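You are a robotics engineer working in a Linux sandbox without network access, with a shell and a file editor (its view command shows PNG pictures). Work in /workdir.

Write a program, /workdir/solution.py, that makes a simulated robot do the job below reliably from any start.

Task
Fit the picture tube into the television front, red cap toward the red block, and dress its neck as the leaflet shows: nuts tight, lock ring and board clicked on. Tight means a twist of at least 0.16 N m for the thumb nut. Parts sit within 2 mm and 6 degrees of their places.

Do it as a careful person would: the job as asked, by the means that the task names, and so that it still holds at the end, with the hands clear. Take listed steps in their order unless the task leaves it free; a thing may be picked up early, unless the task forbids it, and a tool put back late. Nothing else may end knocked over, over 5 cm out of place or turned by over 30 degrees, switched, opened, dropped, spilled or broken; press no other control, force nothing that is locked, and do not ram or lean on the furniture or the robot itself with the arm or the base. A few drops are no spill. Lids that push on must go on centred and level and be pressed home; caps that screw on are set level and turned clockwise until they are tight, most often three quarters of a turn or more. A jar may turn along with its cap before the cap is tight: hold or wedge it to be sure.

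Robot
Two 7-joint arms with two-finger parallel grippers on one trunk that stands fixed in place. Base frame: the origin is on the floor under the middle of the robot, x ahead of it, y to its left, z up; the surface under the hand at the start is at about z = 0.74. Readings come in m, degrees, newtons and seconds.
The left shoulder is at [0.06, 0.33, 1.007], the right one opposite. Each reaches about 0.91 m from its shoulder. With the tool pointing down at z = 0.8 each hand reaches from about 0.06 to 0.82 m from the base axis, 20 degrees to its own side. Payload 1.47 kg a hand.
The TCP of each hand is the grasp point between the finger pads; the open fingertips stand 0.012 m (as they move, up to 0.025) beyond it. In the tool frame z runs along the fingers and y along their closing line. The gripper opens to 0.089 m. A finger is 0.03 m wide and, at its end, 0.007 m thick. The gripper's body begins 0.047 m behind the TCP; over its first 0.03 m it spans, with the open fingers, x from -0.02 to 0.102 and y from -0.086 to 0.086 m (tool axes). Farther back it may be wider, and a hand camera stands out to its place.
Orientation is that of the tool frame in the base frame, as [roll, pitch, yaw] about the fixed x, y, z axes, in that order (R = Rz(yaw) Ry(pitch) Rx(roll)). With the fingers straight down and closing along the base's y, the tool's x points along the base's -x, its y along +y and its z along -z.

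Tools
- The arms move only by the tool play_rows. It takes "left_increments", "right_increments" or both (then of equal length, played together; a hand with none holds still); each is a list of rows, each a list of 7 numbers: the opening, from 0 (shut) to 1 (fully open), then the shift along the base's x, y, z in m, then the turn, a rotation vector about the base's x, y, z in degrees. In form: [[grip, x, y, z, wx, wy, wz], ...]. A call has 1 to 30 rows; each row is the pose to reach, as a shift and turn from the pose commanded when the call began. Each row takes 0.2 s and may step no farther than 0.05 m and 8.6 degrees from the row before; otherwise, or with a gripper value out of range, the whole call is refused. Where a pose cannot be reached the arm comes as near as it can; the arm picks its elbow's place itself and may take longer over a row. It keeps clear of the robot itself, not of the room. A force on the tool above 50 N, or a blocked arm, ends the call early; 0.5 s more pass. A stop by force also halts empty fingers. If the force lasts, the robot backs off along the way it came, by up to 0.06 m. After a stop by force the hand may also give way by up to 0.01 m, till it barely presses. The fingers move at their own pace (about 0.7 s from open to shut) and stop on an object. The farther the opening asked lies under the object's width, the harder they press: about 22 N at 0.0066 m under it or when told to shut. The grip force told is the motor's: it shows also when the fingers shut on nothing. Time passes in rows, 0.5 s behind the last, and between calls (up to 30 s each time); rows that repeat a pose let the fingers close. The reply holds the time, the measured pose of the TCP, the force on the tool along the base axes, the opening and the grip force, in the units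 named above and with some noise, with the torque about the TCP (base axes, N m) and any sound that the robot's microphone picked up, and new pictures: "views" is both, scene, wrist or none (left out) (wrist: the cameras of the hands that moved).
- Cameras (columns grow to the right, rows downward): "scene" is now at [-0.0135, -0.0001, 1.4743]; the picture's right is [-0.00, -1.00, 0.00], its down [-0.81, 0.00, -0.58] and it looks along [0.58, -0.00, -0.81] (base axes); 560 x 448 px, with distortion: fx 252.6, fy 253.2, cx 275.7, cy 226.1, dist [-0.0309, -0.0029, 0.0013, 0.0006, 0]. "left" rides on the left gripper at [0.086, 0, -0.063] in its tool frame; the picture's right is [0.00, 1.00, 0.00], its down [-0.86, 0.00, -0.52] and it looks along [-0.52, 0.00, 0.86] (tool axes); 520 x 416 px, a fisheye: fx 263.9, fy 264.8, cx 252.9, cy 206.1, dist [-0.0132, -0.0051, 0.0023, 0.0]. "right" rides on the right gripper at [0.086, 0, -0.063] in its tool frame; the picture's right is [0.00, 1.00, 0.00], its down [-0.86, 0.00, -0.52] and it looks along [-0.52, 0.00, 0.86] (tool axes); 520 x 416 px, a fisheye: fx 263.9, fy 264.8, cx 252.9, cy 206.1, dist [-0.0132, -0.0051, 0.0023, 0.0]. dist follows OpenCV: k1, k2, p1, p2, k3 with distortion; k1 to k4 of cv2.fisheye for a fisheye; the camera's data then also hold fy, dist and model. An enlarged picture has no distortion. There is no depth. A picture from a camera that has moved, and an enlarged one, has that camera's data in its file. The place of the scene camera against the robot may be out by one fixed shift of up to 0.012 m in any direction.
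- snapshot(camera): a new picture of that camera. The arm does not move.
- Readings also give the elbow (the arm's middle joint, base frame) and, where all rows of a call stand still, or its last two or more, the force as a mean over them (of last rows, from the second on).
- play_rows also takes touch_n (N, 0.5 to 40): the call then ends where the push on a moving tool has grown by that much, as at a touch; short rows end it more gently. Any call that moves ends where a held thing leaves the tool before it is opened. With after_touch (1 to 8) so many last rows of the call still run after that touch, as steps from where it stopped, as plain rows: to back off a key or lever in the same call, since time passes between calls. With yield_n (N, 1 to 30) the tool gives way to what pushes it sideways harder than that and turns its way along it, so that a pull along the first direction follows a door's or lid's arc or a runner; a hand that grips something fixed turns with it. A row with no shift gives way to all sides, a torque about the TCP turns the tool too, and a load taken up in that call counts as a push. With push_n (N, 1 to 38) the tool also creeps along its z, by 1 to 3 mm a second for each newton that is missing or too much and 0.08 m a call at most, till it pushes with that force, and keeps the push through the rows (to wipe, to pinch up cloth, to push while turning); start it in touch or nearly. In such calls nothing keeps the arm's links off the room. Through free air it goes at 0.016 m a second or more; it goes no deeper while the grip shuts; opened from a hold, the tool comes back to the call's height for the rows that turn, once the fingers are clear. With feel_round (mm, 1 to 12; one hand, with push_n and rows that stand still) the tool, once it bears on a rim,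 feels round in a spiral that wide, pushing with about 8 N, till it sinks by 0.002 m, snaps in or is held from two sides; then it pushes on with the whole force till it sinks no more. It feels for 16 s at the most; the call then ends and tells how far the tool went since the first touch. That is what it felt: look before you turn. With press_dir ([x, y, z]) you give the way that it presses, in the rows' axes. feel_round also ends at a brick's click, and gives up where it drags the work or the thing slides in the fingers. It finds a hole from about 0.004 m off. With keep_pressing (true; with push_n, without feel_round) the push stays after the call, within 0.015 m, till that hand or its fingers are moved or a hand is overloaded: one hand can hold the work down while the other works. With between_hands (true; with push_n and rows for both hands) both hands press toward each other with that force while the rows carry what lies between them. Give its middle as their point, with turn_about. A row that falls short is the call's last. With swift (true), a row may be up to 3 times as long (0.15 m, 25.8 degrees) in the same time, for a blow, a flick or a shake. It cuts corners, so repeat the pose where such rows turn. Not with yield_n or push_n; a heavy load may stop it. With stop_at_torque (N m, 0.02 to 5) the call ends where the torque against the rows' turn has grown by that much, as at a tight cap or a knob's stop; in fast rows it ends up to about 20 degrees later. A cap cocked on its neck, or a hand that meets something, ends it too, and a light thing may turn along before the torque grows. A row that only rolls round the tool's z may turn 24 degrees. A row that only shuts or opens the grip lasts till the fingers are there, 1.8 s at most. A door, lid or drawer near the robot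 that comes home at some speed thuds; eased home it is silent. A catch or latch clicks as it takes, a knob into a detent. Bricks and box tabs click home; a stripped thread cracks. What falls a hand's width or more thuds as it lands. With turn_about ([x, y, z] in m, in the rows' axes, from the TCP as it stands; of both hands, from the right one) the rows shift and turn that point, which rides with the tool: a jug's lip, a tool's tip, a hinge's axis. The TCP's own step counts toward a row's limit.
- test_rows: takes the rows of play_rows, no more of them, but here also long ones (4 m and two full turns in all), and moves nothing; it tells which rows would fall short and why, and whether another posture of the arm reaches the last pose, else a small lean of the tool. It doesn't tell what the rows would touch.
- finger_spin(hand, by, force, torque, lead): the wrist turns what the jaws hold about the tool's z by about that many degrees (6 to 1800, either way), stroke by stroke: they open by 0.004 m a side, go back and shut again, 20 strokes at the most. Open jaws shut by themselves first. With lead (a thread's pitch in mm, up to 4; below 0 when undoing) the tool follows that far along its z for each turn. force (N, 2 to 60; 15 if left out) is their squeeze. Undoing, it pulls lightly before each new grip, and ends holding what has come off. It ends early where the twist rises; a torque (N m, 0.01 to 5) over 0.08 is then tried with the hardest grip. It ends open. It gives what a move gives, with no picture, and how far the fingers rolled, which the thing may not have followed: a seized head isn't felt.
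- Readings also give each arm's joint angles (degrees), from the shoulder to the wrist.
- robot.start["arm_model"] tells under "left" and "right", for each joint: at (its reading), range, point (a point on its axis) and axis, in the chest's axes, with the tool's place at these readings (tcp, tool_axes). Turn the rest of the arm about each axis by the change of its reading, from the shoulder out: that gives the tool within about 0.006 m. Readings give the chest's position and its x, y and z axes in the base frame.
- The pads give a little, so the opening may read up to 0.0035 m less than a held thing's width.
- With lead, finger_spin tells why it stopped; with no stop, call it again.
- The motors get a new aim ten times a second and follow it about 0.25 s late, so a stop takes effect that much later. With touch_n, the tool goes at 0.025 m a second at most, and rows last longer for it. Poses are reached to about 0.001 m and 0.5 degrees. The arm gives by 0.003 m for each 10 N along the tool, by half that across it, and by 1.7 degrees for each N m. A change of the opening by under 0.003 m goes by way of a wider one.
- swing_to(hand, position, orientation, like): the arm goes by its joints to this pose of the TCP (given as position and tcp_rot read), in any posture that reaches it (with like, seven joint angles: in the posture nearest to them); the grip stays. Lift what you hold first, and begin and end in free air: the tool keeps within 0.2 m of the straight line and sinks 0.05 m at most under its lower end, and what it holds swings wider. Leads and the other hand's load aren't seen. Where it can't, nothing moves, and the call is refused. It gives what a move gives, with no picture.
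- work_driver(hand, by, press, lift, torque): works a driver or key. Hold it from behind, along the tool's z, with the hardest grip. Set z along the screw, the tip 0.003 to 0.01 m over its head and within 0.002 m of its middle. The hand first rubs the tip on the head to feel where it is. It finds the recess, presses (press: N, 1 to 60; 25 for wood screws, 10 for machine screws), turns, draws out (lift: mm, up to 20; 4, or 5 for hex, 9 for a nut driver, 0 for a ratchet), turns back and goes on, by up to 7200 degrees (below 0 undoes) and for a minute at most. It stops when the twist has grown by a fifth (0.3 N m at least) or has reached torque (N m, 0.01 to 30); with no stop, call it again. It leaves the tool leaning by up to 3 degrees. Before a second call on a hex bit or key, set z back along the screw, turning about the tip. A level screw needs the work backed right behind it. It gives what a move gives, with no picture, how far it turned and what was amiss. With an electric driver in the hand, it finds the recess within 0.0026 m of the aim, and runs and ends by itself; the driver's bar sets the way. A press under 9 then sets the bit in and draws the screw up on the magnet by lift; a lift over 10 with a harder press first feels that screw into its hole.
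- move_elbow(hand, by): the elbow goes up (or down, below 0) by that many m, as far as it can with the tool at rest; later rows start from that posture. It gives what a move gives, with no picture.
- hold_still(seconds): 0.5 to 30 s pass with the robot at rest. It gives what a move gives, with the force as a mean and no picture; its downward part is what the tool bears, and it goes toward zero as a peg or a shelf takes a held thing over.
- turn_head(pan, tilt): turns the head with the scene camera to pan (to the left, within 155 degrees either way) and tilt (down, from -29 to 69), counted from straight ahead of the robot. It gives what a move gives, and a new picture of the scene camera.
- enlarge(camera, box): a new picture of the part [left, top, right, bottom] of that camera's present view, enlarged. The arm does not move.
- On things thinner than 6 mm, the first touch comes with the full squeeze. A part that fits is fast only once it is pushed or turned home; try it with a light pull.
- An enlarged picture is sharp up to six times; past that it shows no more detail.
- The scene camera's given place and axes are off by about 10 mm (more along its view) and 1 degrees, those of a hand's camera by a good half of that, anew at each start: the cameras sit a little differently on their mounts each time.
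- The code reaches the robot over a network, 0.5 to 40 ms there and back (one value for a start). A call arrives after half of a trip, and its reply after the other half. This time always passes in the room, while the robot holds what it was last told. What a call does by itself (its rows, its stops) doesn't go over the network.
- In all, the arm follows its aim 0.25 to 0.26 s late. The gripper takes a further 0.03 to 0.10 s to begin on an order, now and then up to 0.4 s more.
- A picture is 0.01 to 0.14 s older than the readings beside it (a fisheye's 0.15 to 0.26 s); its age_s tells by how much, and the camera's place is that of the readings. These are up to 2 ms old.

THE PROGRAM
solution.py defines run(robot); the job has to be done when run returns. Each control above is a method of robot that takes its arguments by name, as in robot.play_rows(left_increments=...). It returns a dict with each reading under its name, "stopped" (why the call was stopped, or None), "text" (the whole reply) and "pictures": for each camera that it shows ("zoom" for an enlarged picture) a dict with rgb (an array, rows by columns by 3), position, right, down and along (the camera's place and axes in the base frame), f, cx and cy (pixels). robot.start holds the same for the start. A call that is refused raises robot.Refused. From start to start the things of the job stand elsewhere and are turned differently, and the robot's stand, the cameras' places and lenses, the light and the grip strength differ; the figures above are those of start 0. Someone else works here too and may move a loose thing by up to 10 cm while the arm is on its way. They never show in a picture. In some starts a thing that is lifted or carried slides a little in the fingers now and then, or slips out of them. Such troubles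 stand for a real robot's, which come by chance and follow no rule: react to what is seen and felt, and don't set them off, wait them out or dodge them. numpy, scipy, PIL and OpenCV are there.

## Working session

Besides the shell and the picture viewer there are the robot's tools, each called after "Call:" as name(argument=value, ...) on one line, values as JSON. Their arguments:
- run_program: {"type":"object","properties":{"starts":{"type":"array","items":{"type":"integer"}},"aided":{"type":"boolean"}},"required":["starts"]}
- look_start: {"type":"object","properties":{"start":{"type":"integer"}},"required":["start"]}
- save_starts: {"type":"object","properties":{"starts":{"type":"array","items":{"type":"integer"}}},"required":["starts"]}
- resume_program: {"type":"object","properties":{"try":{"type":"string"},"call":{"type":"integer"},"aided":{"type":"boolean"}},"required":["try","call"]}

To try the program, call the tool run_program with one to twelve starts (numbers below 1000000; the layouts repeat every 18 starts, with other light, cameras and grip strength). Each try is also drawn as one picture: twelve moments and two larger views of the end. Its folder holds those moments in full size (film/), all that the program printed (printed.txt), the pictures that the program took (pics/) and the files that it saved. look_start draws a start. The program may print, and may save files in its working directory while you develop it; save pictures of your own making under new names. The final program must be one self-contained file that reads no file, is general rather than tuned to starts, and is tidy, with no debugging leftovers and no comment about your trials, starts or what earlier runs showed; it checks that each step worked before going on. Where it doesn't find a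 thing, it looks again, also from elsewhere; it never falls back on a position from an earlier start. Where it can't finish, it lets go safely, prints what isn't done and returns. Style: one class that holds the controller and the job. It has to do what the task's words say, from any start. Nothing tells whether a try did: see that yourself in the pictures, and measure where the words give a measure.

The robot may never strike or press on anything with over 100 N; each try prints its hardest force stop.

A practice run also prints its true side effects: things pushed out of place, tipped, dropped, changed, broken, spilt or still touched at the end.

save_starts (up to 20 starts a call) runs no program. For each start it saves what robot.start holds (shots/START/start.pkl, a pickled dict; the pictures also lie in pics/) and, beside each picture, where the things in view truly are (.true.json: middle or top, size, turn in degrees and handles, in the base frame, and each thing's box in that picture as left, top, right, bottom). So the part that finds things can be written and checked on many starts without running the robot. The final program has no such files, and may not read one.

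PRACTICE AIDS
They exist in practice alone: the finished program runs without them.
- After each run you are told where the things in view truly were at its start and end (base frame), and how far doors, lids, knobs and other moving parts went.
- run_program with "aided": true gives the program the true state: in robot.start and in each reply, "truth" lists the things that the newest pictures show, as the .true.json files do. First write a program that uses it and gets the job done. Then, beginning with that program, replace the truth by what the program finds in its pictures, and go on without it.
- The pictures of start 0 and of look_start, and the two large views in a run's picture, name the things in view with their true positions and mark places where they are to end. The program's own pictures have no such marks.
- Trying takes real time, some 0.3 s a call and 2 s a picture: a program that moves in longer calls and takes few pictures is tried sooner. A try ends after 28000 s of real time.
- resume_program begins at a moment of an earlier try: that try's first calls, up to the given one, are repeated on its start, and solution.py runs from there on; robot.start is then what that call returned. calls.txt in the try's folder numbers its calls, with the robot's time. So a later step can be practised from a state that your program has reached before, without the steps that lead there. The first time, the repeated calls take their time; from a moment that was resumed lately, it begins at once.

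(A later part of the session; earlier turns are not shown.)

```bash
cd /workdir; cat src/50_job.py
```

```text
    # ---- Finding the things

    def set_up(self):
        """Finds the mat, the front and the loose parts, then each hand camera's true place on its mount."""
        for _ in range(4):
            view = self.overview()
            self.mat = self.outline_mat(view)
            fronts = [] if self.mat is None else self.search([self.whole_mat(view)], FRONT, 1)
            if not fronts:
                continue
            self.front = seen = fronts[0].pose
            for kind in {kind.name: kind for kind, _ in STEPS}.values():
                self.survey([self.whole_mat(view)], kind)
            if self.calibrate("right"):
                shift = (self.front - seen)[:3, 3]
                self.scene_shift += shift
                self.mat += shift[:2]
                for thing in self.loose:
                    thing.pose = shifted(thing.pose, *shift)
                if self.calibrate("left"):
                    return
        raise RuntimeError("the cameras give no clear view of the television front on its mat")

    def outline_mat(self, view):
        """The four corners of the mat, or None."""
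        mask = cv2.morphologyEx(np.uint8(self.colours(view.rgb, view.rgb)["mat"]), cv2.MORPH_OPEN, np.ones((7, 7)))
        outlines = cv2.findContours(mask, cv2.RETR_EXTERNAL, cv2.CHAIN_APPROX_SIMPLE)[0]
        if not outlines:
            return None
        pixels = cv2.boxPoints(cv2.minAreaRect(max(outlines, key=cv2.contourArea)))
        rays = np.c_[pixels - view.centre, np.full(4, view.focal)] * (view.pose[2, 3] - TABLE) / view.focal
        return apply(view.pose, rays)[:, :2]

    def whole_mat(self, view):
        """An area to search: a view, the middle of what it shows, and how far (mm) that extends."""
        return view, self.mat.mean(0), np.ptp(self.mat, axis=0) / 2 / MM + 120

    def sweep(self):
        """Looks over the mat and its surroundings with the hands' cameras. Returns the areas seen."""
        (near, right), (far, left) = self.mat.min(0), self.mat.max(0)
        areas = []
        for y, x in product(np.linspace(right + 0.04, left - 0.04, 5), (near + 0.06, far - 0.06)):
            hand = "left" if y > 0 else "right"
            middle = np.array([x, y, self.front[2, 3]])
            self.opening[hand] = FULL_OPENING
            self.go(hand, self.within_reach(hand, frame(*middle + 0.28 * UP, heading(middle - self.shoulder[hand])) @ FLIP))
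            areas.append((self.photograph(hand, middle, 170), middle[:2], 150))
        return areas

    def search(self, areas, kind, count):
        """Up to count loose parts of a kind that the areas show. Places that were a letdown before rank lower."""
        hits, things = [], []
        doubts = [(self.front @ seat, 2.0) for fitted, seat in self.fitted if fitted is kind]
        doubts += [(pose, 0.25) for other, pose in self.letdowns if other is kind]
        doubts += [(peg, 0.7) for peg in self.pegs if kind is LOCK]
        for (view, middle, reach), shape in product(areas, [kind] + [YOKE_ON_SIDE] * (kind is YOKE)):
            level = frame(*middle, self.front[2, 3] + kind.rest * MM)
            for pose, score in self.detect(view, shape, level, reach, count=count + len(doubts)):
                score -= sum(doubt for place, doubt in doubts
                             if norm(project(view, pose[:3, 3]) - project(view, place[:3, 3])) < 18)
                hits.append((self.orient(view, kind, pose), score))
        self.note_search(view, kind, sorted(hits, key=lambda hit: -hit[1]))
        for pose, score in sorted(hits, key=lambda hit: -hit[1]):
            if score > (0.55 if kind.tints else 0.8) and all(gap(pose, thing.pose)[0] > 1.5 * kind.radius for thing in things):
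                things.append(SimpleNamespace(kind=kind, pose=pose, upright=False))
        return things[:count]

    def survey(self, areas, kind):
        self.loose = [thing for thing in self.loose if thing.kind is not kind]
        self.loose += self.search(areas, kind, sum(other is kind for other, _ in self.todo))

    def find(self, kind):
        """A loose part of that kind. If none is known, the scene camera and the hands' cameras search by turns."""
        while not any(thing.kind is kind for thing in self.loose):
            if self.searches == 7:
                raise RuntimeError(f"the {kind.name} is not to be found within reach")
            self.survey(self.sweep() if self.searches % 3 == 2 else [self.whole_mat(self.overview())], kind)
            self.searches += 1
        return next(thing for thing in self.loose if thing.kind is kind)

    def forget(self, thing):
        self.loose = [other for other in self.loose if other is not thing]

    def lose(self, thing):
        """Gives up what is known of a thing and its like, so that they are searched for afresh."""
        self.loose = [other for other in self.loose if other.kind is not thing.kind]

    def locate(self, thing):
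        """Looks at a thing from three sides, from above all that stands. Returns its pose, however it lies, or None."""
        place, views = np.r_[thing.pose[:2, 3], self.front[2, 3]], []
        hand = min(HANDS, key=lambda hand: abs(norm(place - self.shoulder[hand]) - 0.45))
        self.opening[hand] = FULL_OPENING
        for twist in (-115, 0, 115):
            stand = frame(*place, heading(place - self.shoulder[hand]) + twist) @ frame(0.06, 0, 0.24) @ FLIP
            self.go(hand, self.within_reach(hand, stand))
            self.play(hand, [self.aim[hand]] * 2)
            views.append(self.photograph(hand, place + np.outer((0, 0.03), UP), thing.kind.height + 50))
        return self.triangulate(views, thing)

    def calibrate(self, hand):
        """Looks at the front from several sides and solves for the camera's mount and the front's pose together.

        Returns whether the views agree.
        """
        sightings, guess = [], self.front
        for twist, lean, roll, aside in CALIBRATION_VIEWS:
            stand = frame(*guess[:3, 3], heading(guess[:3, 3] - self.shoulder[hand]) + twist, lean, roll)
            self.go(hand, self.within_reach(hand, stand @ frame(0, aside * MM, 0.24) @ FLIP, 20))
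            self.play(hand, [self.aim[hand]] * 2)
            reach = 15 if sightings else 45
            view = self.photograph(hand, apply(guess, FRONT.edges[:, :3] * MM), reach)
            greens = 3 * np.maximum(view.rgb[..., [1, 1, 1]] - view.rgb[..., :1], 0)
            pose = self.detect(view, FRONT, guess, reach + 15)[0][0]
            pose = self.fit(SimpleNamespace(**vars(view) | {"rgb": greens}), SILHOUETTE, pose, FREE)[0]
            pose, share = self.fit(view, FRONT, pose, FREE)
            self.note(view, FRONT, guess, 0, pose, share, pose, share, pose)
            if share > 0.75:
                sightings.append((view, self.match(view, FRONT, pose, 2)))
                guess = frame(*pose[:3, 3], heading(pose[:, 0]))
        if len(sightings) < len(CALIBRATION_VIEWS) - 1:
            return False

        def mounted(change):
            return nudged(self.mount[hand], change[:6])

        def errors(change):
            return 3 * np.concatenate([
                self.misfit(view, view.pose @ inv(view.tool @ mounted(change)) @ nudged(guess, change[6:]), pairs)
                for view, pairs in sightings])

        change = solve(errors, np.diag([10, 10, 10, 1, 1, 1, 20, 20, 10, 0, 0, 5.0]), 15)
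        self.note_calibration(hand, change, errors(change) / 3, nudged(guess, change[6:]))
        if np.mean(np.abs(errors(change)) < 3) < 0.85:
            return False
        self.mount[hand], self.front = mounted(change), nudged(guess, change[6:])
        return True

    def track_front(self, hand, near=(0, 0)):
        """Measures the front anew by the stretch of its rim near a place in it: it slides easily.

        The rim shows several parallel edges, so the fit is begun from places an edge's width apart.
        """
        rim = RIM.edges[norm(RIM.edges[:, :2] - near, axis=1) < 135, :3]
        for reach, turn, least_share, lift in ((12, 8, 0.66, 0), (110, 45, 0.55, 0), (110, 45, 0.5, 0.07)):
            if lift:
                self.rise(hand, self.aim[hand][2, 3] + lift, 10.0)
            view = self.photograph(hand, apply(self.front, rim * MM), reach)
            starts = [self.front, self.detect(view, RIM, self.front, reach, turn, max(1.6, reach / 40))[0][0]]
            fits = [self.fit(view, RIM, start @ frame(x * MM, y * MM), LEVEL)
                    for start in starts for x, y in product((-2.5, 0, 2.5), repeat=2)]
            pose, share = max(fits, key=lambda fit: fit[1] - min(0.1, 0.02 * gap(fit[0], self.front)[0]))
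            self.note(view, RIM, self.front, 0, pose, share, pose, share, pose)
            if share > least_share:
                self.front = self.fit(view, RIM, pose, LEVEL)[0]
                return view
        raise RuntimeError("the television front is not to be seen")

    def measure_neck(self, hand):
        """Finds where the tube stands in the front; its ears have some play on the studs."""
        seat, offsets = self.fitted[0][1], []
        for twist in (-45, 45):
            yaw = heading(self.front[:3, 3] - self.shoulder[hand]) + twist
            self.go(hand, self.within_reach(hand, frame(*self.front[:3, 3] + 0.235 * UP, yaw) @ FLIP))
            view = self.track_front(hand)
            tube, share = self.fit(view, TUBE, self.front @ seat, LEVEL)
            offsets += [(inv(self.front @ seat) @ tube)[:3, 3] / MM] if share > 0.4 else []
        if not offsets:
            raise RuntimeError("the tube is not to be seen in the front")
        self.note_neck(offsets)
        self.neck = np.mean(offsets, axis=0)

    # ---- Handling a part

    def in_front(self, pose):
        return all(np.abs((inv(self.front) @ pose)[:2, 3]) < [0.105, 0.0875])

    def is_on_neck(self, pose):
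        return pose[2, 3] > self.front[2, 3] + 0.06 and norm(pose[:2, 3] - self.front[:2, 3]) < 0.012

    def clear_height(self, pose):
        """How high (m) fingertips or a load must be to pass over the neck, if the pose is that of a part near it."""
        around_neck = self.fitted and norm(pose[:2, 3] - self.front[:2, 3]) < 0.05
        return self.front[2, 3] + (NECK_TOP + 12) * MM if around_neck else 0.0

    def above(self, thing, hand, grip):
        """The pose from which the hand sees a thing well, with the fingertips over it and over the neck it is on."""
        kind = thing.kind
        top = max(thing.pose[2, 3] + (kind.height + kind.standoff) * MM, self.clear_height(thing.pose))
        return self.within_reach(hand, shifted(thing.pose @ grip, z=top - thing.pose[2, 3] - kind.hold[2] * MM))

    def approach(self, thing, seats):
        """Brings a hand over a thing and measures it there.

        Returns the planned move, or None if the thing is not there or may not be standing on its foot.
        """
        kind, seen_by = thing.kind, None
        threaded = self.is_on_neck(thing.pose)
        doubtful = kind.tints and not thing.upright and not threaded
        for _ in range(4):
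            move = None if doubtful and not self.on_mat(kind, thing.pose[:2, 3]) else self.plan(thing, seats)
            if move is None:
                break
            above = self.above(thing, move.hand, move.grip)
            distance, angle = gap(self.aim[move.hand], above)
            if seen_by == move.hand and distance < 22 and angle < 25:
                return move
            self.opening[move.hand] = kind.width + 16
            self.go(move.hand, above)
            if threaded:
                return move
            pose = self.look(move.hand, kind, thing.pose, least_share=0.8 if doubtful else 0.5)
            if pose is None or doubtful and tilt(pose) > 7:
                break
            thing.pose, seen_by, self.searches = pose, move.hand, 0
        return None

    def holds(self, hand, kind):
        return -4 < self.width(hand) - kind.width < 2.5

    def pick(self, thing, move):
        """Grips a thing and lifts it clear. Returns whether it is in the hand."""
        hand, kind, foot = move.hand, thing.kind, thing.pose[2, 3]
        goal, above = thing.pose @ move.grip, self.above(thing, hand, move.grip)
        ground = foot if self.in_front(thing.pose) else min(foot, self.front[2, 3])
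        goal = shifted(goal, z=max(0.0, ground + 0.6 * MM - self.fingertips(goal, kind)))
        over = shifted(goal, z=(kind.height - kind.hold[2] + 1) * MM)
        if kind.rest and abs(foot - self.front[2, 3] - kind.rest * MM) < 2 * MM and not self.in_front(thing.pose):
            peg = shifted(thing.pose, z=-kind.rest * MM)
            self.pegs += [peg] * all(gap(peg, other)[0] > 30 for other in self.pegs)
        thing.upright = False
        self.move(hand, above)
        if not self.move(hand, shifted(over, z=3 * MM), 5.0, rest=1, touch_n=8.0):
            self.descend(hand, [over, goal], 4.0)
        if gap(self.tool(hand), goal)[0] < 2.5:
            self.set_grip(hand, 0)
            if kind.rest:
                # The finger that touches first tips a flat ring; once it is centred, both touch together.
                self.set_grip(hand, kind.width + 5)
                self.set_grip(hand, 0)
            if self.holds(hand, kind):
                self.load = SimpleNamespace(hand=hand, thing=thing, grip=move.grip, pose=inv(move.grip))
                self.load.pose[[0, 2], 3] = (inv(self.tool(hand)) @ thing.pose)[[0, 2], 3]
                self.rise(hand, goal[2, 3] + max(0.035, self.clear_height(thing.pose) - foot), 6.0)
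                if self.holds(hand, kind):
                    return True
        self.release(hand, kind, above[2, 3])
        return False

    def release(self, hand, kind, height):
        self.load = None
        self.set_grip(hand, max(kind.width, self.width(hand)) + 16)
        self.rise(hand, height, 12.0)

    def check_load(self):
        """Measures how the part sits in the fingers. Returns whether it is there, and not too far askew."""
        hand, kind = self.load.hand, self.load.thing.kind
        tool = self.tool(hand)
        pose = self.look(hand, kind, tool @ self.load.pose, expected=True) if self.holds(hand, kind) else None
        if pose is None:
            return False
        self.note_load(self.load.pose, inv(tool) @ pose)
        self.load.pose = inv(tool) @ pose
        return tilt(self.load.pose @ self.load.grip) < (15 if any(kind.leans) else 7)

    def set_down(self, spot=None):
        """Puts the load down at the spot, or else at a free one near where it was."""
        hand, thing, grip = self.load.hand, self.load.thing, inv(self.load.pose)
        kind, obstacles = thing.kind, self.obstacles(thing)
        boxes = self.hand_boxes(self.width(hand) + 16)

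        def strain(each):
            return self.strain(hand, each @ grip, boxes, obstacles, 0 if each is spot else 10)

        wished = [spot] if spot is not None and self.on_mat(kind, spot[:2, 3]) else []
        others = (min((free @ frame(yaw=yaw) for yaw in range(0, 360, kind.fits)), key=strain)
                  for free in self.free_spots(thing, (wished[0] if wished else thing.pose)[:2, 3]))
        for each in islice((each for each in chain(wished, others) if strain(each) < np.inf), 4):
            if self.width(hand) < 2:
                break
            if not self.travel(hand, self.within_reach(hand, shifted(each @ grip, z=0.025), 5)):
                self.descend(hand, [shifted(each @ grip, z=0.012), shifted(each @ grip, z=-0.004)], 3.0)
                if self.width(hand) > 2:
                    thing.pose = shifted(each, *(self.tool(hand) @ self.load.pose - each)[:2, 3])
                    self.release(hand, kind, self.tool(hand)[2, 3] + (kind.height + 30) * MM)
                    return
        if self.width(hand) > 2:
            raise RuntimeError(f"there is no room to put the {kind.name} down")
        self.lose(thing)
        self.release(hand, kind, self.aim[hand][2, 3])

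    def rescue(self, thing, hemmed_in):
        """Finds out how a thing lies. If it has toppled or is hemmed in, sets it on its foot in a free spot."""
        kind, tried, start = thing.kind, [], thing.pose
        while kind.tints and len(tried) < 6 and any(thing is other for other in self.loose):
            pose = self.locate(thing)
            if pose is None:
                break
            thing.pose, thing.upright = pose, pose[2, 2] > 0.985
            if thing.upright and not hemmed_in:
                thing.pose = frame(*pose[:3, 3], heading(pose[:, 0]))
                return
            move = self.plan_righting(thing, tried, 0.5) or self.plan_righting(thing, tried, -6)
            if move is None:
                break
            tried.append(move.tool)
            hemmed_in = not self.turn_up(thing, move)
        self.letdowns.append((kind, start))
        self.lose(thing)

    def turn_up(self, thing, move):
        """Grips a thing as it lies, and sets it down with the hand at another lean. Returns whether it was gripped."""
        hand, kind = move.hand, thing.kind
        self.opening[hand] = move.width + 10
        top = apply(thing.pose, kind.body * MM)[:, 2].max()
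        over = shifted(move.tool, z=top + 4 * MM - self.fingertips(move.tool, kind))
        if self.go(hand, self.within_reach(hand, shifted(over, z=0.02), 5)):
            return False
        self.descend(hand, [over, move.tool], 4.0)
        self.set_grip(hand, 0)
        if self.width(hand) < kind.width - 5:
            self.release(hand, kind, over[2, 3] + 0.02)
            return False
        self.load = SimpleNamespace(hand=hand, thing=thing, pose=self.footing(thing, self.tool(hand), move.lean)[0])
        self.rise(hand, over[2, 3] + 0.03, 6.0)
        self.set_down()
        return True

    def resists_pull(self, hand):
        """Whether the load holds fast against a light pull."""
        pressed = self.aim[hand]
        self.move(hand, shifted(pressed, z=(2.5 + 0.3 * self.state[f"{hand}_force"][2]) * MM), 1.0, rest=3)
        return self.state[f"{hand}_force"][2] < -3.5

    def insert(self, seat):
        """Lowers the load onto its seat and presses it home. Returns whether it got there.

        A flat ring stays just high enough for the fingertips to clear the one below; it slides the rest.
        """
        hand, kind = self.load.hand, self.load.thing.kind
        height, dodge = seat[2, 3] / MM, np.zeros(2)
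        boxes, obstacles = self.hand_boxes(kind.width), self.obstacles(self.load.thing)

        def tool_at(level, aside=0.0):
            pose = self.front @ shifted(seat, 0, aside * MM, (level - height) * MM) @ inv(self.load.pose)
            return shifted(pose, *dodge * MM)

        def hover(clearance=HOVER):
            return self.within_reach(hand, tool_at(kind.entry + clearance), 5)

        for _ in range(6):
            if gap(self.aim[hand], hover())[0] > 8:
                self.travel(hand, hover())
            if not self.check_load():
                return False
            if self.strain(hand, tool_at(height + kind.drop), boxes, obstacles, 2 if kind is COIL else -4) == np.inf:
                return False
            self.track_front(hand, seat[:2, 3] / MM)
            if gap(self.aim[hand], hover())[0] > 8:
                continue
            if self.move(hand, hover(), 4.0) or self.move(hand, hover(3), 2.5, rest=2):
                continue
            way = [tool_at(140, -1.5), tool_at(height + 12, -1.5)] if kind is COIL else [tool_at(kind.entry + 1.5)]
            clear = height + 1.7 + ((self.front @ seat)[2, 3] - self.fingertips(tool_at(height), kind)) / MM
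            end = np.clip(clear, height + kind.drop, SLEEVE_TOP - 2) if kind.drop else height
            self.clicked = False
            self.descend(hand, way + [tool_at(end if kind.drop else end - 2 - 0.35 * kind.press)], kind.press)
            short = (self.tool(hand)[2, 3] - tool_at(end)[2, 3]) / MM
            self.note_insert(kind, short, end - height)
            if not self.holds(hand, kind):
                return False
            if (self.clicked or short < 2 and self.resists_pull(hand)) if kind.snaps else short < 1.5:
                return True
            dodge = dodge / 2 + (2.0 if kind is COIL else 0.6) * unit(np.array(self.state[f"{hand}_force"][:2]))
            self.rise(hand, hover()[2, 3], 5.0)
        return False

    def tighten(self, hand, seat):
        """Runs a nut down its stud in long strokes, then goes on in short steps until the twist is there."""
        boxes, obstacles = self.hand_boxes(NUT.width + 10), self.obstacles()
        square = frame(*(self.front @ seat)[:3, 3], heading(self.tool(hand)[:, 0])) @ self.grip(NUT, 0, 0)

        def turned(angle, down):
            return shifted(square @ frame(yaw=-angle), z=-down * MM)

        def last_free(way):
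            angle = 0
            while (abs(self.twist(hand, square) + angle + way) < 155
                   and self.room(turned(angle + way, 5), boxes, obstacles)[0] > 5):
                angle += way
            return angle

        first, last = last_free(15), last_free(-15)
        angle, room_to_turn, total, snug, excess = 0.0, 0.0, 0.0, False, 0.0
        while excess < 0.07:
            if room_to_turn < 10:
                down = min(0.3 + total / 360, 5.3)
                self.opening[hand] = NUT.width + 10
                back = between(self.aim[hand], turned(first, down), 2.0, 22.0, first - angle)
                self.play(hand, [self.aim[hand], *back], swift=True)
                self.set_grip(hand, 0)
                angle, room_to_turn = first, first - last
            if total > FREE_RUN + 900 or room_to_turn < 10 or not self.holds(hand, NUT):
                raise RuntimeError("a thumb nut does not come tight")
            span = 9.0 if snug else min(room_to_turn, FREE_RUN - total)
            stroke = between(turned(angle, down), turned(angle - span, down), turn=9.0 if snug else 22.0, spin=-span)
            stopped = self.play(hand, stroke, **{} if snug else {"swift": True, "stop_at_torque": 0.15})
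            if stopped:
                span = span / 2 - wrap(heading(self.tool(hand)[:, 0]) - heading(turned(angle - span / 2, 0)[:, 0]))
            angle, room_to_turn, total = angle - span, 0 if stopped else room_to_turn - span, total + max(span, 1)
            twist = self.state[f"{hand}_moment"][2]
            self.note_stroke(first - last, total, stopped, twist, snug)
            snug = total > FREE_RUN - 5 or twist > 0.12
            excess += max(0.0, twist - 0.18)
        if total < FREE_RUN / 2:
            raise RuntimeError("a thumb nut binds before it is down")

    def misplaced(self, hand, kind, seat, tolerance):
        """The pose of a part that is off its seat by more than that share of what is allowed, or else None.

        Studs and neck centre all but the coil. What seems off is looked at again from another side.
        """
        for again in (False, True):
            if again:
                around = self.front @ frame(yaw=-np.copysign(40, self.twist(hand, self.aim[hand]))) @ inv(self.front)
                self.travel(hand, self.within_reach(hand, around @ self.aim[hand]))
                self.track_front(hand)
            pose = self.look(hand, on_neck(kind, seat[2, 3] / MM), self.front @ seat, expected=True)
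            self.note_placed(self.front @ seat, pose)
            if pose is not None:
                distance, angle = gap(pose, self.front @ seat)
                distance = distance if kind is COIL else (inv(self.front @ seat) @ pose)[2, 3] / MM
                if distance < 2 * tolerance and angle < 6 * tolerance:
                    return None
        return pose

    def fetch(self, kind, seats):
        """Picks up a part of that kind, wherever and however it lies. Returns the move planned for it."""
        misses = 0
        for _ in range(14):
            thing = self.find(kind)
            move = self.approach(thing, seats)
            if move and self.pick(thing, move):
                return move
            misses += 1
            if not self.is_on_neck(thing.pose) and (move is None or kind.tints and misses % 3 == 0):
                self.rescue(thing, hemmed_in=misses % 3 == 0)
        raise RuntimeError(f"the {kind.name} cannot be picked up")

    def install(self, kind, place):
        """Brings one part of a kind to its place in the front and checks that it sits there. Returns the hand used."""
        seat = frame(*(place + self.neck * (0.5 if kind is COIL else 1.0)) * MM)
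        seats = [seat @ frame(yaw=yaw) for yaw in range(0, 360, kind.fits)]
        tolerance = 0.7
        for _ in range(10):
            move = self.fetch(kind, seats)
            thing = self.load.thing
            if kind is COIL:
                self.check_load()
            if move.seat is None or not self.insert(move.seat):
                self.set_down(move.goal if move.seat is None else thing.pose)
                continue
            thing.pose = self.front @ move.seat
            height = self.above(thing, move.hand, inv(self.load.pose))[2, 3]
            self.load = None
            try:
                if kind is NUT:
                    self.forget(thing)
                    self.tighten(move.hand, move.seat)
            finally:
                self.release(move.hand, kind, height)
            thing.pose = None if kind is NUT or kind.snaps else self.misplaced(move.hand, kind, move.seat, tolerance)
            if thing.pose is None:
                self.forget(thing)
                self.fitted.append((kind, move.seat))
                return move.hand
            tolerance = min(1.0, tolerance + 0.1)
        raise RuntimeError(f"the {kind.name} does not go into its place")

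    def run(self):
        try:
            self.set_up()
            while self.todo:
                kind, place = self.todo[0]
                hand = self.install(kind, place)
                self.todo.pop(0)
                if kind is NUT and self.todo[0][0] is not NUT:
                    self.measure_neck(hand)
        except (RuntimeError, self.robot.Refused) as problem:
            print(f"Stopped: {problem}. Not done: {', '.join(kind.name for kind, _ in self.todo)}.")
            if self.load:
                with suppress(RuntimeError, self.robot.Refused):
                    self.set_down(self.load.thing.pose)
        for hand in HANDS:
            self.park(hand)


def run(robot):
    TelevisionAssembler(robot).run()
```

```bash
cd /workdir; cat src/30_see.py
```

```text
class TelevisionAssembler:
    """Controls both arms and carries out the leaflet."""

    def __init__(self, robot):
        self.robot = robot
        self.state = robot.start
        self.lens = dict(robot.start["pictures"])
        self.aim = {hand: self.tool(hand) for hand in HANDS}
        self.opening = dict.fromkeys(HANDS, FULL_OPENING)
        self.mount = {hand: inv(self.tool(hand)) @ camera_pose(self.lens[hand]) for hand in HANDS}
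        self.stated_mount = dict(self.mount)
        self.shoulder = {hand: np.add(self.state["chest position"], [0.06, 0.33 * side, 0])
                         for hand, side in HANDS.items()}
        self.todo = list(STEPS)
        self.front = frame(z=TABLE)
        self.neck = np.zeros(3)
        self.mat = None
        self.scene_shift = np.zeros(3)
        self.loose, self.fitted, self.pegs, self.letdowns = [], [], [], []
        self.load = None
        self.busy = None
        self.clicked = False
        self.searches = 0

    # ---- Measuring parts in pictures

    def enlarge(self, camera, pose, points):
        """A sharp, undistorted picture of the points, by a camera that stands at pose."""
        lens = self.lens[camera]
        local = apply(inv(pose), points)
        off_axis = norm(local[:, :2], axis=1)
        angle = np.arctan2(off_axis, local[:, 2])
        distance = angle if lens.get("model") == "fisheye" else np.tan(np.minimum(angle, 1.3))
        pixels = [lens["cx"], lens["cy"]] + lens["f"] * unit(local[:, :2]) * distance[:, None]
        size = np.array(np.shape(lens["rgb"])[1::-1])
        low, high = np.clip(pixels.min(0) - 4, 0, size), np.clip(pixels.max(0) + 4, 0, size)
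        half = np.maximum((high - low) / 2, 44)
        middle = np.clip((low + high) / 2, half, size - half)
        box = [int(edge) for edge in (*(middle - half), *(middle + half))]
        return self.robot.enlarge(camera=camera, box=box)["pictures"]["zoom"]

    def photograph(self, hand, points, margin):
        """The hand camera's view of the points, with a margin (mm) round them."""
        tool = self.tool(hand)
        points = np.vstack([points + np.array([x, y, 0]) * margin * MM for x, y in CORNERS])
        picture = self.enlarge(hand, tool @ self.mount[hand], points)
        tool[:3, :3] = (camera_pose(picture) @ inv(self.stated_mount[hand]))[:3, :3]
        return SimpleNamespace(rgb=cv2.GaussianBlur(np.float32(picture["rgb"]), (0, 0), 0.8), focal=picture["f"],
                               centre=np.array([picture["cx"], picture["cy"]]), pose=tool @ self.mount[hand],
                               tool=tool, opening=self.width(hand))

    def overview(self):
        """The whole workspace, put together from enlargements of the scene camera as if it looked straight down."""
        for hand in HANDS:
            self.park(hand)
        self.state = self.robot.turn_head(pan=0, tilt=55)
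        stated = camera_pose(self.state["pictures"]["scene"])
        (near, far), (right, left) = WORKSPACE
        view = SimpleNamespace(pose=frame(*stated[:3, 3] + self.scene_shift, -90) @ FLIP, focal=760.0,
                               centre=np.zeros(2), tool=None)
        view.centre = -project(view, [far, left, TABLE])
        width, height = np.int32(project(view, [near, right, TABLE]))
        canvas = np.zeros((height, width, 3), np.uint8)
        to_ray = view.pose[:3, :3] @ inv([[view.focal, 0, view.centre[0]], [0, view.focal, view.centre[1]], [0, 0, 1]])
        for xs in pairwise(np.linspace(near, far, 3)):
            for ys in pairwise(np.linspace(right, left, 4)):
                tile = self.enlarge("scene", stated, np.array([[x, y, TABLE] for x in xs for y in ys]))
                to_pixel = [[tile["f"], 0, tile["cx"]], [0, tile["f"], tile["cy"]], [0, 0, 1]] @ camera_pose(tile)[:3, :3].T
                cv2.warpPerspective(np.array(tile["rgb"], np.uint8), to_pixel @ to_ray, (width, height), canvas,
                                    cv2.INTER_LINEAR | cv2.WARP_INVERSE_MAP, cv2.BORDER_TRANSPARENT)
        view.rgb = np.float32(canvas)
        return view

    @staticmethod
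    def hand_boxes(opening):
        """The hand as boxes in the tool frame (mm), two corners each; the fingers come first."""
        half = opening / 2
        finger = [[(-15, half, -30), (15, half + 8, 24)], [(-9, half, -30), (9, half + 15, 12)],
                  [(-16, half, -47), (16, half + 24, -14)], [(-10, 0, -100), (10, half + 42, -47)]]
        body = [[(-24, -42, -125), (24, 42, -47)], [(-56, -16, -125), (0, 16, -80)],
                [(0, -22, -125), (112, 22, -60)], [(-48, -48, -300), (48, 48, -135)]]
        return np.sort(np.vstack([finger, np.array(finger) * [1, -1, 1], body]), axis=1)

    def visible(self, view, points):
        """Which points lie in the picture and not behind a finger."""
        pixels = project(view, points)
        seen = ((pixels > 4) & (pixels < np.array(view.rgb.shape[1::-1]) - 5)).all(-1)
        if view.tool is not None:
            eye = apply(inv(view.tool), view.pose[:3, 3]) / MM
            sight = apply(inv(view.tool), points) / MM - eye + 1e-9
            for low, high in self.hand_boxes(view.opening - 0.6)[:9]:
                ends = np.stack([(low - eye) / sight, (high - eye) / sight])
                enters, leaves = ends.min(0).max(-1), ends.max(0).min(-1)
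                seen &= (enters > leaves) | (enters > 1) | (leaves < 0)
        return seen

    def contour(self, view, kind, pose, reach):
        """The points (m, in the part's frame) where a part shows a clear edge, their tangents, and which are on top."""
        eye = apply(inv(pose), view.pose[:3, 3]) / MM
        points, tangents, drop, rod = np.split(kind.edges, [3, 6, 7], axis=1)
        points = points + rod * unit(np.cross(tangents, eye - points))
        facing = (np.cross(tangents, UP) * unit(eye - points)).sum(1)
        wall = facing * drop[:, 0] * view.focal / norm(eye - points, axis=1)
        wide = wall > (0.7 if kind is SILHOUETTE else 1.5 * reach + 1)
        top = (wide & (kind is not SILHOUETTE)) | (wall < 0.7)
        points = np.vstack([points[top], (points - drop * UP)[wide]])
        tangents = np.vstack([tangents[top], tangents[wide]])
        seen = self.visible(view, apply(pose, points * MM))
        sight = eye - points
        for radius, height in kind.solids:
            way = sight[:, :2] * ((height - points[:, 2]) / sight[:, 2])[:, None]
            along = np.clip(-(points[:, :2] * way).sum(1) / ((way ** 2).sum(1) + 1e-9), 0, 1)
            seen &= (norm(points[:, :2] + along[:, None] * way, axis=1) > radius) | (points[:, 2] > height - 0.5)
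        return points[seen] * MM, tangents[seen], np.arange(len(points))[seen] < top.sum()

    def match(self, view, kind, pose, reach):
        """Pairs the contour with the edges that the picture shows within reach (pixels) of it."""
        points, tangents, on_top = self.contour(view, kind, pose, reach)
        if len(points) < 10:
            return None
        pixels = project(view, apply(pose, points))
        along = unit(project(view, apply(pose, points + 1e-4 * tangents)) - pixels)
        normals = along[:, ::-1] * [1, -1]
        steps = np.arange(-reach - 1, reach + 1.01, 0.5)
        across = pixels[:, None] + steps[:, None] * normals[:, None]
        profile = np.mean([sample(view.rgb, across + side * along[:, None]) for side in (-2, 0, 2)], axis=0)
        slope = norm(profile[:, 2:] - profile[:, :-2], axis=2)
        peaks = (slope[:, 1:-1] > slope[:, :-2]) & (slope[:, 1:-1] >= slope[:, 2:])
        if kind.bright:
            peaks[on_top] &= (profile[on_top, 3:-1] - profile[on_top, 1:-3]).sum(2) > 0
        ranked = peaks * slope[:, 1:-1] * np.exp(-0.5 * (steps[2:-2] / reach) ** 2)
        best, rows = ranked.argmax(1), np.arange(len(points))
        before, peak, after = (slope[rows, best + k] for k in range(3))
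        offset = steps[best + 2] + np.clip((before - after) / np.minimum(before - 2 * peak + after, -1e-6), -1, 1) / 4
        contrast = ranked.max(1) / (profile.mean((1, 2)) + 25)
        return SimpleNamespace(points=points, pixels=pixels + offset[:, None] * normals, normals=normals,
                               offset=offset, weight=np.clip((contrast - 0.03) / 0.1, 0, 1))

    @staticmethod
    def misfit(view, pose, pairs):
        return pairs.weight * ((project(view, apply(pose, pairs.points)) - pairs.pixels) * pairs.normals).sum(1)

    def fit(self, view, kind, pose, freedom, widen=1.0):
        """Draws a pose onto the edges in the picture. Returns it, and the share of the contour that agrees."""
        freedom = freedom * [1, 1, 1, 1, 1, kind.symmetry > 0]
        pixel = norm(pose[:3, 3] - view.pose[:3, 3]) / view.focal / MM
        for reach in np.clip(np.array(kind.reaches) / pixel, 2, 10 if kind.paint else 40) * np.linspace(widen, 1, 5):
            pairs = self.match(view, kind, pose, reach)
            if pairs is None:
                return pose, 0.0
            pose = nudged(pose, solve(lambda change: self.misfit(view, nudged(pose, change), pairs) * 3 / reach, freedom))
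        agreeing = np.abs(self.misfit(view, pose, pairs)) < pairs.weight * max(1.0, 0.25 / pixel)
        return pose, np.mean(agreeing & (pairs.weight > 0.2))

    def refine(self, view, kind, pose, freedom, tries):
        """The best of many fits, each begun a little off the best so far: parallel edges mislead a single one."""
        best = self.fit(view, kind, pose, freedom)
        size = np.repeat([2.0, min(5.0, 120 / kind.radius)], 3) * [1, 1, 1, 1, 1, kind.symmetry > 0]
        for index, jolt in enumerate(np.random.default_rng(0).normal(size=(tries, len(freedom)))):
            if best[1] > 0.92:
                break
            start = nudged(best[0] if index % 3 else pose, jolt @ unit(freedom) * size)
            widen = 2.5 if kind is COIL and index % 2 else 1.0
            best = max(best, self.fit(view, kind, start, freedom, widen), key=lambda fit: fit[1])
        return self.fit(view, kind, best[0], freedom)

    @staticmethod
    def colours(rgb, whole):
        """Where a picture has each of the colours that parts are told by; the whole view sets the brightness."""
        tone = np.log(rgb + 10)
        red, blue = tone[..., 0] - tone[..., 1], tone[..., 2] - tone[..., 1]
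        nearest = np.argmin([(red - hue[0]) ** 2 + (blue - hue[1]) ** 2 for hue in HUES.values()], axis=0)
        masks = {name: nearest == index for index, name in enumerate(HUES)}
        bright = rgb.max(-1) / (np.median(whole[::4, ::4].max(-1)) + 1)
        dark = (bright < 0.7) & (masks["grey"] | masks["mat"])
        return masks | {"dark": dark, "black": dark & masks["grey"] | (bright < 0.3), "pale": (bright > 0.6) & masks["grey"]}

    def scan(self, view, kind, pose, reach, turn, cell):
        """Scores every place within reach (mm) and turn (degrees) of a pose, by edge directions and colours.

        Returns the best score for each cell of a grid about the pose, and the turn that gave it.
        """
        cells, border = np.int32(np.broadcast_to(reach, 2) / cell), int((kind.radius + 8) / cell) + 3
        steps = [np.arange(-count - border, count + border + 1) * cell for count in cells]
        grid = np.stack(np.meshgrid(*steps, 0.0, indexing="ij"), axis=-1)[:, :, 0]
        blur = 0.4 * cell * MM * view.focal / norm(pose[:3, 3] - view.pose[:3, 3])
        image = cv2.GaussianBlur(view.rgb, (0, 0), max(blur, 0.3))

        @cache
        def layer(height):
            points = apply(pose, (grid + height * UP) * MM)
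            return sample(image, project(view, points)), self.visible(view, points)

        def soften(values, height):
            return cv2.GaussianBlur(np.float32(values * layer(height)[1]), (0, 0), 0.6)

        terms = []
        edges = kind.edges[kind.edges[:, 5] == 0]
        edges = edges[::max(1, len(edges) // 70)]
        edges[:, :3] += edges[:, 7:] * np.cross(edges[:, 3:6], UP)
        for height in np.unique(edges[:, 2]):
            dx, dy = np.gradient(np.log(layer(height)[0] + 20), axis=(0, 1))
            total = (dx ** 2 + dy ** 2).sum(-1) + 0.012
            maps = [soften(each.sum(-1) / total, height) for each in (dy ** 2 - dx ** 2, -2 * dx * dy)]
            terms.append((edges[edges[:, 2] == height], maps, 1 / len(edges)))
        for index, (name, rows) in enumerate(kind.paint):
            maps = [soften(self.colours(layer(rows[0, 2])[0], view.rgb)[name], rows[0, 2])]
            terms.append((rows, maps, 1 / len(rows) / len(kind.paint)))
            if index == 0:
                around = arc(kind.radius + 8, 0, step=kind.radius / 2)
                terms.append((around, maps, -0.6 / len(around)))

        size = 2 * cells + 1
        best, turns = np.full(size, -1.0, np.float32), np.zeros(size)
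        turn = min(turn, kind.symmetry / 2)
        for angle in np.linspace(-turn, turn, 1 + 2 * round(np.radians(turn) * kind.radius / cell / 1.5)):
            score, spin = np.zeros_like(best), frame(yaw=angle)
            for rows, maps, weight in terms:
                corners = np.rint(apply(spin, rows[:, :3])[:, :2] / cell).astype(int) + border
                doubled = 2 * (np.arctan2(rows[:, 4], rows[:, 3]) + np.radians(angle))
                gains = np.c_[np.cos(doubled), np.sin(doubled)] if len(maps) == 2 else np.ones((len(rows), 1))
                for (i, j), gain in zip(corners, np.float32(weight * gains)):
                    for values, factor in zip(maps, gain):
                        score += factor * values[i:i + size[0], j:j + size[1]]
            turns[score > best] = angle
            best = np.maximum(best, score)
        return best, turns

    def detect(self, view, kind, pose, reach, turn=180, cell=None, count=1):
        """The likeliest places of a kind of part near a pose, best first, each with its score (up to 2)."""
        cell = cell or max(kind.radius / 24, np.max(reach) / 350)
        scores, turns = self.scan(view, kind, pose, reach, turn, cell)
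        found = []
        for _ in range(count):
            i, j = np.unravel_index(scores.argmax(), scores.shape)
            x, y = (np.array([i, j]) - np.array(scores.shape) // 2) * cell * MM
            found.append((pose @ frame(x, y, 0, turns[i, j]), float(scores[i, j])))
            cv2.circle(scores, (int(j), int(i)), int(1.5 * kind.radius / cell), -1, -1)
        return found

    def measure(self, view, kind, guess, expected, least_share):
        """The pose of a part near a guess, or None. It keeps its height and slant unless the picture differs.

        Where the part is expected, as in the fingers or in its seat, a poorer view of it will do.
        """
        level = frame(*guess[:3, 3], heading(guess[:, 0]))
        pose, score = self.detect(view, kind, *((guess, 9, 15) if expected else (level, 28, 180)))[0]
        if kind.radius > 40:
            pose, _ = self.detect(view, kind, pose, kind.radius / 12, 5, kind.radius / 80)[0]
        kept, kept_share = self.refine(view, kind, pose, LEVEL, 12)
        if expected:
            unmoved = self.fit(view, kind, guess, LEVEL)
            kept, kept_share = unmoved if unmoved[1] > kept_share - 0.03 else (kept, kept_share)
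        free, free_share = self.refine(view, kind, kept, FREE, 90 if kind is COIL else 20)
        differs = abs((inv(kept) @ free)[2, 3]) > 0.8 * MM or tilt(inv(kept) @ free) > 45 / kind.radius
        pose, share = (free, free_share) if differs and free_share > kept_share + 0.03 else (kept, kept_share)
        self.note(view, kind, guess, score, kept, kept_share, free, free_share, pose)
        return pose if (share > 0.42 if expected else score > 0.7 and share > least_share) else None

    def look(self, hand, kind, guess, expected=False, least_share=0.5):
        """Takes a picture with the hand's camera and measures a part in it."""
        view = self.photograph(hand, apply(guess, kind.edges[:, :3] * MM), 9 if expected else 28)
        pose = self.measure(view, kind, guess, expected, least_share)
        return pose if expected or pose is None else self.orient(view, kind, pose)

    def orient(self, view, kind, pose):
        """The outlines of board and coil fit in several ways; the printed traces and the clip tell which is right."""
        step, clue = (90, self.traces) if kind is BOARD else (180 if kind is COIL else 360, self.wire_gap)
        return max((pose @ frame(yaw=yaw) for yaw in range(0, 360, step)), key=lambda way: clue(view, way))

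    @staticmethod
    def wire_gap(view, pose):
        """How clearly the coil's black wire is broken where a pose has the clip."""
        across = np.array([[(x, y, 3.5) for y in range(41, 56)] for x in range(-10, 11, 2)]) * MM
        return sample(view.rgb, project(view, apply(pose, across))).max(-1).min(1).max()

    @staticmethod
    def traces(view, pose):
        """How well the board's printed traces agree with a pose."""
        outward = np.cross(TRACES[:, 3:6], UP)
        points = TRACES[:, :3] + np.array([-0.7, 0.5])[:, None, None] * outward
        on, beside = np.log(sample(view.rgb, project(view, apply(pose, points * MM)))[..., 1] + 10)
        return np.clip(on - beside, -0.1, 0.1).mean()

    def stencil(self, view, thing):
        """A map of what in a view may belong to the thing: 1 in its own colours, down to -1 on the bare mat."""
        masks = self.colours(view.rgb, view.rgb)
        own = np.any([masks[tint] for tint in thing.kind.tints], axis=0)
        green = view.rgb[..., 1] - view.rgb[..., 0]
        green = np.clip(green / max(5.0, np.median(np.r_[green[masks["mat"]], 0])) * 4 - 0.6, 0, 1)
        stencil = np.float32(np.select([own, masks["grey"] | masks["mat"]], [1, 0.7 - 1.7 * green], -0.2))
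        for kind, pose in self.standing(thing):
            outline = apply(pose, kind.body * 1.05 * MM)
            if (apply(inv(view.pose), outline)[:, 2] > 0.05).all():
                hull = cv2.convexHull(np.int32(project(view, outline)))
                covered = cv2.fillConvexPoly(np.zeros(own.shape, np.uint8), hull, 1) > 0
                limit = np.where(own, 0.2 if kind.tints & thing.kind.tints else 1, -0.2)
                stencil[covered] = np.minimum(stencil, limit)[covered]
        stencil[[0, -1]] = stencil[:, [0, -1]] = -0.5
        return stencil

    def triangulate(self, views, thing):
        """The pose, upright or not, in which a thing best fits into its colours in all the views; or None.

        A crowd of random poses climbs toward better ones in ever finer steps, and the worse half drops out.
        """
        kind, random = thing.kind, np.random.default_rng(0)
        middle = kind.height / 2 * UP
        body = (random.permutation(kind.body)[:110] - middle) * MM
        stencils = [self.stencil(view, thing) for view in views]
        guess = apply(thing.pose, middle * MM)
        scales = [MM * view.focal / norm(guess - view.pose[:3, 3]) for view in views]
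        turns = Rotation.random(2048, random).as_matrix()
        places = guess + random.uniform(-1, 1, (len(turns), 3)) * [0.035, 0.035, 0.015]

        def rate(turns, places):
            points = body @ turns.transpose(0, 2, 1) + places[:, None]
            shown = 0.0
            for view, image in zip(views, maps):
                face_on = np.abs(turns[:, :, 2] @ unit(guess - view.pose[:3, 3])) if kind.rest else 1.0
                shown += sample(image, project(view, points)).mean(1) * np.minimum(1, 0.5 + face_on) / len(views)
            lowest = (points[..., 2].min(1) - self.front[2, 3]) / MM
            afloat = np.minimum(np.minimum(abs(lowest), abs(lowest + MAT)), 2) + 10 * np.maximum(0, -MAT - lowest)
            return shown - 0.005 * afloat - 1.5 * norm(places - guess, axis=1)

        for step in np.geomspace(5, 0.25, 7):
            maps = [cv2.GaussianBlur(cv2.dilate(stencil, disc((0.5 * step + 0.5) * scale)), (0, 0), 0.4 * step * scale)
                    for stencil, scale in zip(stencils, scales)]
            scores = rate(turns, places)
            for _ in range(int(12 + 8 / step)):
                jolts = random.normal(size=(2, len(turns), 3)) * step * random.choice([0.3, 1, 3], (2, len(turns), 1))
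                new_turns = Rotation.from_rotvec(jolts[0] / kind.radius).as_matrix() @ turns
                new_turns[random.random(len(turns)) < 0.1] *= [1, -1, -1]
                new_places = places + 0.5 * jolts[1] * MM
                new_scores = rate(new_turns, new_places)
                better = new_scores > scores
                turns[better], places[better], scores[better] = new_turns[better], new_places[better], new_scores[better]
            best = np.argsort(-scores)[:len(scores) // 2]
            turns, places, scores = turns[best], places[best], scores[best]
        pose = frame(*places[0])
        pose[:3, :3] = turns[0]
        pose = pose @ (FLIP if kind.rest and pose[2, 2] < 0 else np.eye(4)) @ frame(*-middle * MM)
        self.note_triangulation(views, thing, pose, scores[0])
        return pose if scores[0] > 0.48 else None
```

```bash
cd /workdir; cat src/90_dev.py; cat x4.py; cat lg.sh; cat ed.py; ls runs | tail -20
```

```text
# ======== development only ========
import pickle, time, traceback, os
def _d(p): return '%.1f %.1f %.1f y%.1f t%.1f'%(*(p[:3,3]*1000),heading(p[:,0]),tilt(p))
def _r(a,b):
    q=inv(a)@b; return '(%.2f %.2f %.2f y%.1f t%.1f)'%(*(q[:3,3]*1000),heading(q[:,0]),tilt(q))
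class Dev(TelevisionAssembler):
    n=0
    def p(s,*a):
        with open('log.txt','a') as f: print('%6.1f'%s.state['t'],*a,file=f)
    def note(s,view,kind,guess,score,kept,ks,free,fs,pose):
        s.n+=1
        s.p('  see#%d'%s.n,kind.name,'sc %.2f'%score,'kept',_r(guess,kept),'%.2f'%ks,'free',_r(kept,free),'%.2f'%fs,'FREE' if pose is free else '','@',_d(pose))
        v=dict(vars(view)); v['rgb']=cv2.imencode('.jpg',np.uint8(view.rgb+.5),[cv2.IMWRITE_JPEG_QUALITY,95,cv2.IMWRITE_JPEG_SAMPLING_FACTOR,cv2.IMWRITE_JPEG_SAMPLING_FACTOR_444])[1]
        with open('views.pkl','ab') as f: pickle.dump(dict(n=s.n,view=v,kind=kind.name,rim=kind is RIM,solids=kind.solids,guess=guess,pose=pose,t=s.state['t'],held=bool(s.load)),f)
    def note_triangulation(s,views,thing,pose,score):
        s.p('  TRI#%d'%(s.n+1),thing.kind.name,'%.2f'%score,_d(pose),'slant %.0f'%np.degrees(np.arccos(pose[2,2])),'low %.1f'%((apply(pose,thing.kind.body*MM)[:,2].min()-s.front[2,3])/MM))
        with open('tri.pkl','ab') as f: pickle.dump(dict(n=s.n+1,kind=thing.kind.name,guess=thing.pose,pose=pose,front=s.front,mat=s.mat,standing=[(k.name,p) for k,p in s.standing(thing)]),f)
        p,s.p=s.p,lambda *a:None
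        for v in views: s.note(v,thing.kind,thing.pose,0,pose,0,pose,0,pose)
        del s.p
    def plan_righting(s,thing,tried,lr):
        t=time.process_time(); m=super().plan_righting(thing,tried,lr)
        s.p('  righting',m and (m.hand,'cost %.1f'%m.cost,_d(m.tool),'tw %.0f'%s.twist(m.hand,m.tool),'w %.1f'%m.width,'end %.0f'%m.lean),'%.1fs'%(time.process_time()-t)); return m
    def set_down(s,spot=None):
        l=s.load; s.p('  set_down w %.1f'%s.width(l.hand)); super().set_down(spot); s.p('  set down at',_d(l.thing.pose),'tw %.0f'%s.twist(l.hand,s.tool(l.hand)),'tilt %.0f'%tilt(s.tool(l.hand)),s.state[l.hand+'_joint angles'])
    def note_search(s,view,kind,found):
        s.p('  search',kind.name,' | '.join('%.2f %.0f %.0f'%(sc,*p[:2,3]*1000) for p,sc in found[:6]))
        if view.tool is None and not hasattr(view,'saved'):
            view.saved=1; cv2.imwrite('top_%d.jpg'%s.state['t'],np.uint8(view.rgb[...,::-1]))
    def note_calibration(s,hand,c,e,front): s.p('calib',hand,np.round(c[:6],2),'rms %.2f in %.2f'%(np.median(abs(e))*1.48,np.mean(abs(e)<1)),_d(front))
    def note_neck(s,o): s.p('neck',np.round(o,2).tolist())
    def note_load(s,a,b): s.p('  load change',_r(a,b),'w %.1f'%s.width(s.load.hand),'F',s.state[s.load.hand+'_finger_force'])
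    def note_insert(s,k,left,drop): s.p('  insert',k.name,'left %.2f'%left,'drop %.1f'%drop,'clicked',s.clicked,'F',s.state[s.load.hand+'_force'])
    def note_stroke(s,span,t,st,tq,snug):
        if st or snug or tq>0.07: s.trace.append('%.0f:%.2f%s'%(t,tq,'S' if st else ''))
        s.span=span
    def tighten(s,hand,seat):
        s.trace=[]; s.span=0
        try: super().tighten(hand,seat)
        finally: s.p('  tighten span %.0f'%s.span,' '.join(s.trace))
    def release(s,hand,kind,height):
        super().release(hand,kind,height); s.last=hand
    def note_placed(s,a,b): s.p('  PLACED',None if b is None else _r(a,b))
    def plan(s,thing,seats):
        t=time.process_time(); m=super().plan(thing,seats)
        if m is None: s.p('plan NONE',thing.kind.name,_d(thing.pose)); return m
        s.p('plan',thing.kind.name,m.hand,'cost %.2f'%m.cost,'tw %.0f>%.0f'%(s.twist(m.hand,thing.pose@m.grip),s.twist(m.hand,m.goal@m.grip)),'lean %.0f'%tilt(m.grip),'RELAY '+_d(m.goal) if m.seat is None else '','%.1fs'%(time.process_time()-t)); return m
    def play(s,hand,poses,**o):
        r=super().play(hand,poses,**o); st=s.state; e=(s.tool(hand)[:3,3]-poses[-1][:3,3])*1000
        line='%s n%d %s at %s err %s F %s M %s w %.1f J7 %.0f %s %s'%(hand,len(poses),o or '',_d(s.tool(hand)),np.round(e,1),st[hand+'_force'],st[hand+'_moment'],s.width(hand),st[hand+'_joint angles'][6],st.get('heard') or '',(r or '')[:110])
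        with open('moves.txt','a') as f: f.write('%6.1f %s\n'%(st['t'],line))
        if st.get('heard') or (r and 'asked' not in r): s.p('  !!',line,r or '',[l for l in st['text'].split(chr(10)) if 'reach' in l])
        return r
    def install(s,kind,place):
        s.p('=====',kind.name,place); h=super().install(kind,place)
        if kind.snaps or kind is NUT:
            g=shifted(s.front@s.fitted[-1][1],z=-0.005*(kind is NUT)); s.note_placed(g,s.look(h,on_neck(kind,place[2]),g,True))
        return h
def run(robot):
    d=Dev(robot)
    if 'ONLY' in globals(): ONLY(d)
    try: d.run()
    except Exception: traceback.print_exc()
    d.p('end; cpu %.0f'%time.process_time())

def topple(d,kind,lean,height,aside=0):
    seat=frame(0,0,0.1); thing=[t for t in d.loose if t.kind is kind and not hasattr(t,'done')][0]; thing.done=1
    seats=[frame(*np.array(next(p for k,p in STEPS if k is kind))*MM,yaw=y) for y in range(0,360,kind.fits)]
    move=d.approach(thing,seats)
    if move is None or not d.pick(thing,move): return
    h=move.hand
    if lean:
        d.load.pose=d.load.pose@frame(z=kind.waist*MM)@frame(pitch=lean*np.sign((d.load.pose)[0,0]))@frame(z=-height*MM) if 0 else inv(frame(pitch=lean)@FLIP)@frame(z=-height*MM)
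        d.set_down()
    else:
        d.move(h,shifted(d.aim[h],aside*MM,aside*MM*0.5,height*MM),20.); d.load=None; d.set_grip(h,kind.width+16); d.rise(h,0.9,20)
    d.p('TOPPLED',kind.name,_d(thing.pose))
def ONLY(d):
    d.set_up(); d.install(TUBE,(0,0,4)); d.todo.pop(0)
    d.set_up=lambda:None; d.tighten=lambda *a:None
    for a in [(NUT,-60,25),(NUT,-50,120),(LOCK,-60,90),(YOKE,-60,62),(MAGNETS[0],0,10,12),(MAGNETS[1],0,60,-18),(SPACER,0,120,14)]:
        try: topple(d,*a)
        except Exception: traceback.print_exc()
    try:
        t=[t for t in d.loose if t.kind is NUT and hasattr(t,'done')][0]; p=d.locate(t)
        if abs(p[2,2])<0.3:
            t.pose=p@frame(z=0.029)@FLIP; m=d.plan_righting(t,[],0.5); t.pose=p; d.turn_up(t,m); d.p('INVERTED?')
    except Exception: traceback.print_exc()
    v=d.overview(); cv2.imwrite('drop_top.jpg',np.uint8(v.rgb[...,::-1]))
    d.loose=[t for t in d.loose if not any(t.kind is k for k in (NUT,YOKE,SPACER,LOCK))]
    for k in (NUT,YOKE,SPACER,LOCK): d.survey([d.whole_mat(v)],k)
#!/bin/sh
# short log: lg.sh run
grep -v "search\|television front sc" runs/$1/log.txt | sed -e 's/ kept / k/; s/ free / f/; s/ @ .*//' | cut -c1-${2:-170}
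def sub(f,a,b):
    f='/workdir/src/'+{'H':'10_head.py','P':'20_parts.py','S':'30_see.py','M':'40_move.py','J':'50_job.py','D':'90_dev.py'}[f]
    s=open(f).read(); assert s.count(a)==1,(f,a,s.count(a)); open(f,'w').write(s.replace(a,b,1))
017_start3
018_start18
018_start21
018_start22
018_start26
018_start28
018_start31
019_start4
020_start43
020_start46
021_start48
021_start51
021_start52
021_start64
022_start6
022_start9
023_start12
023_start3
024_start0
024_start17
```

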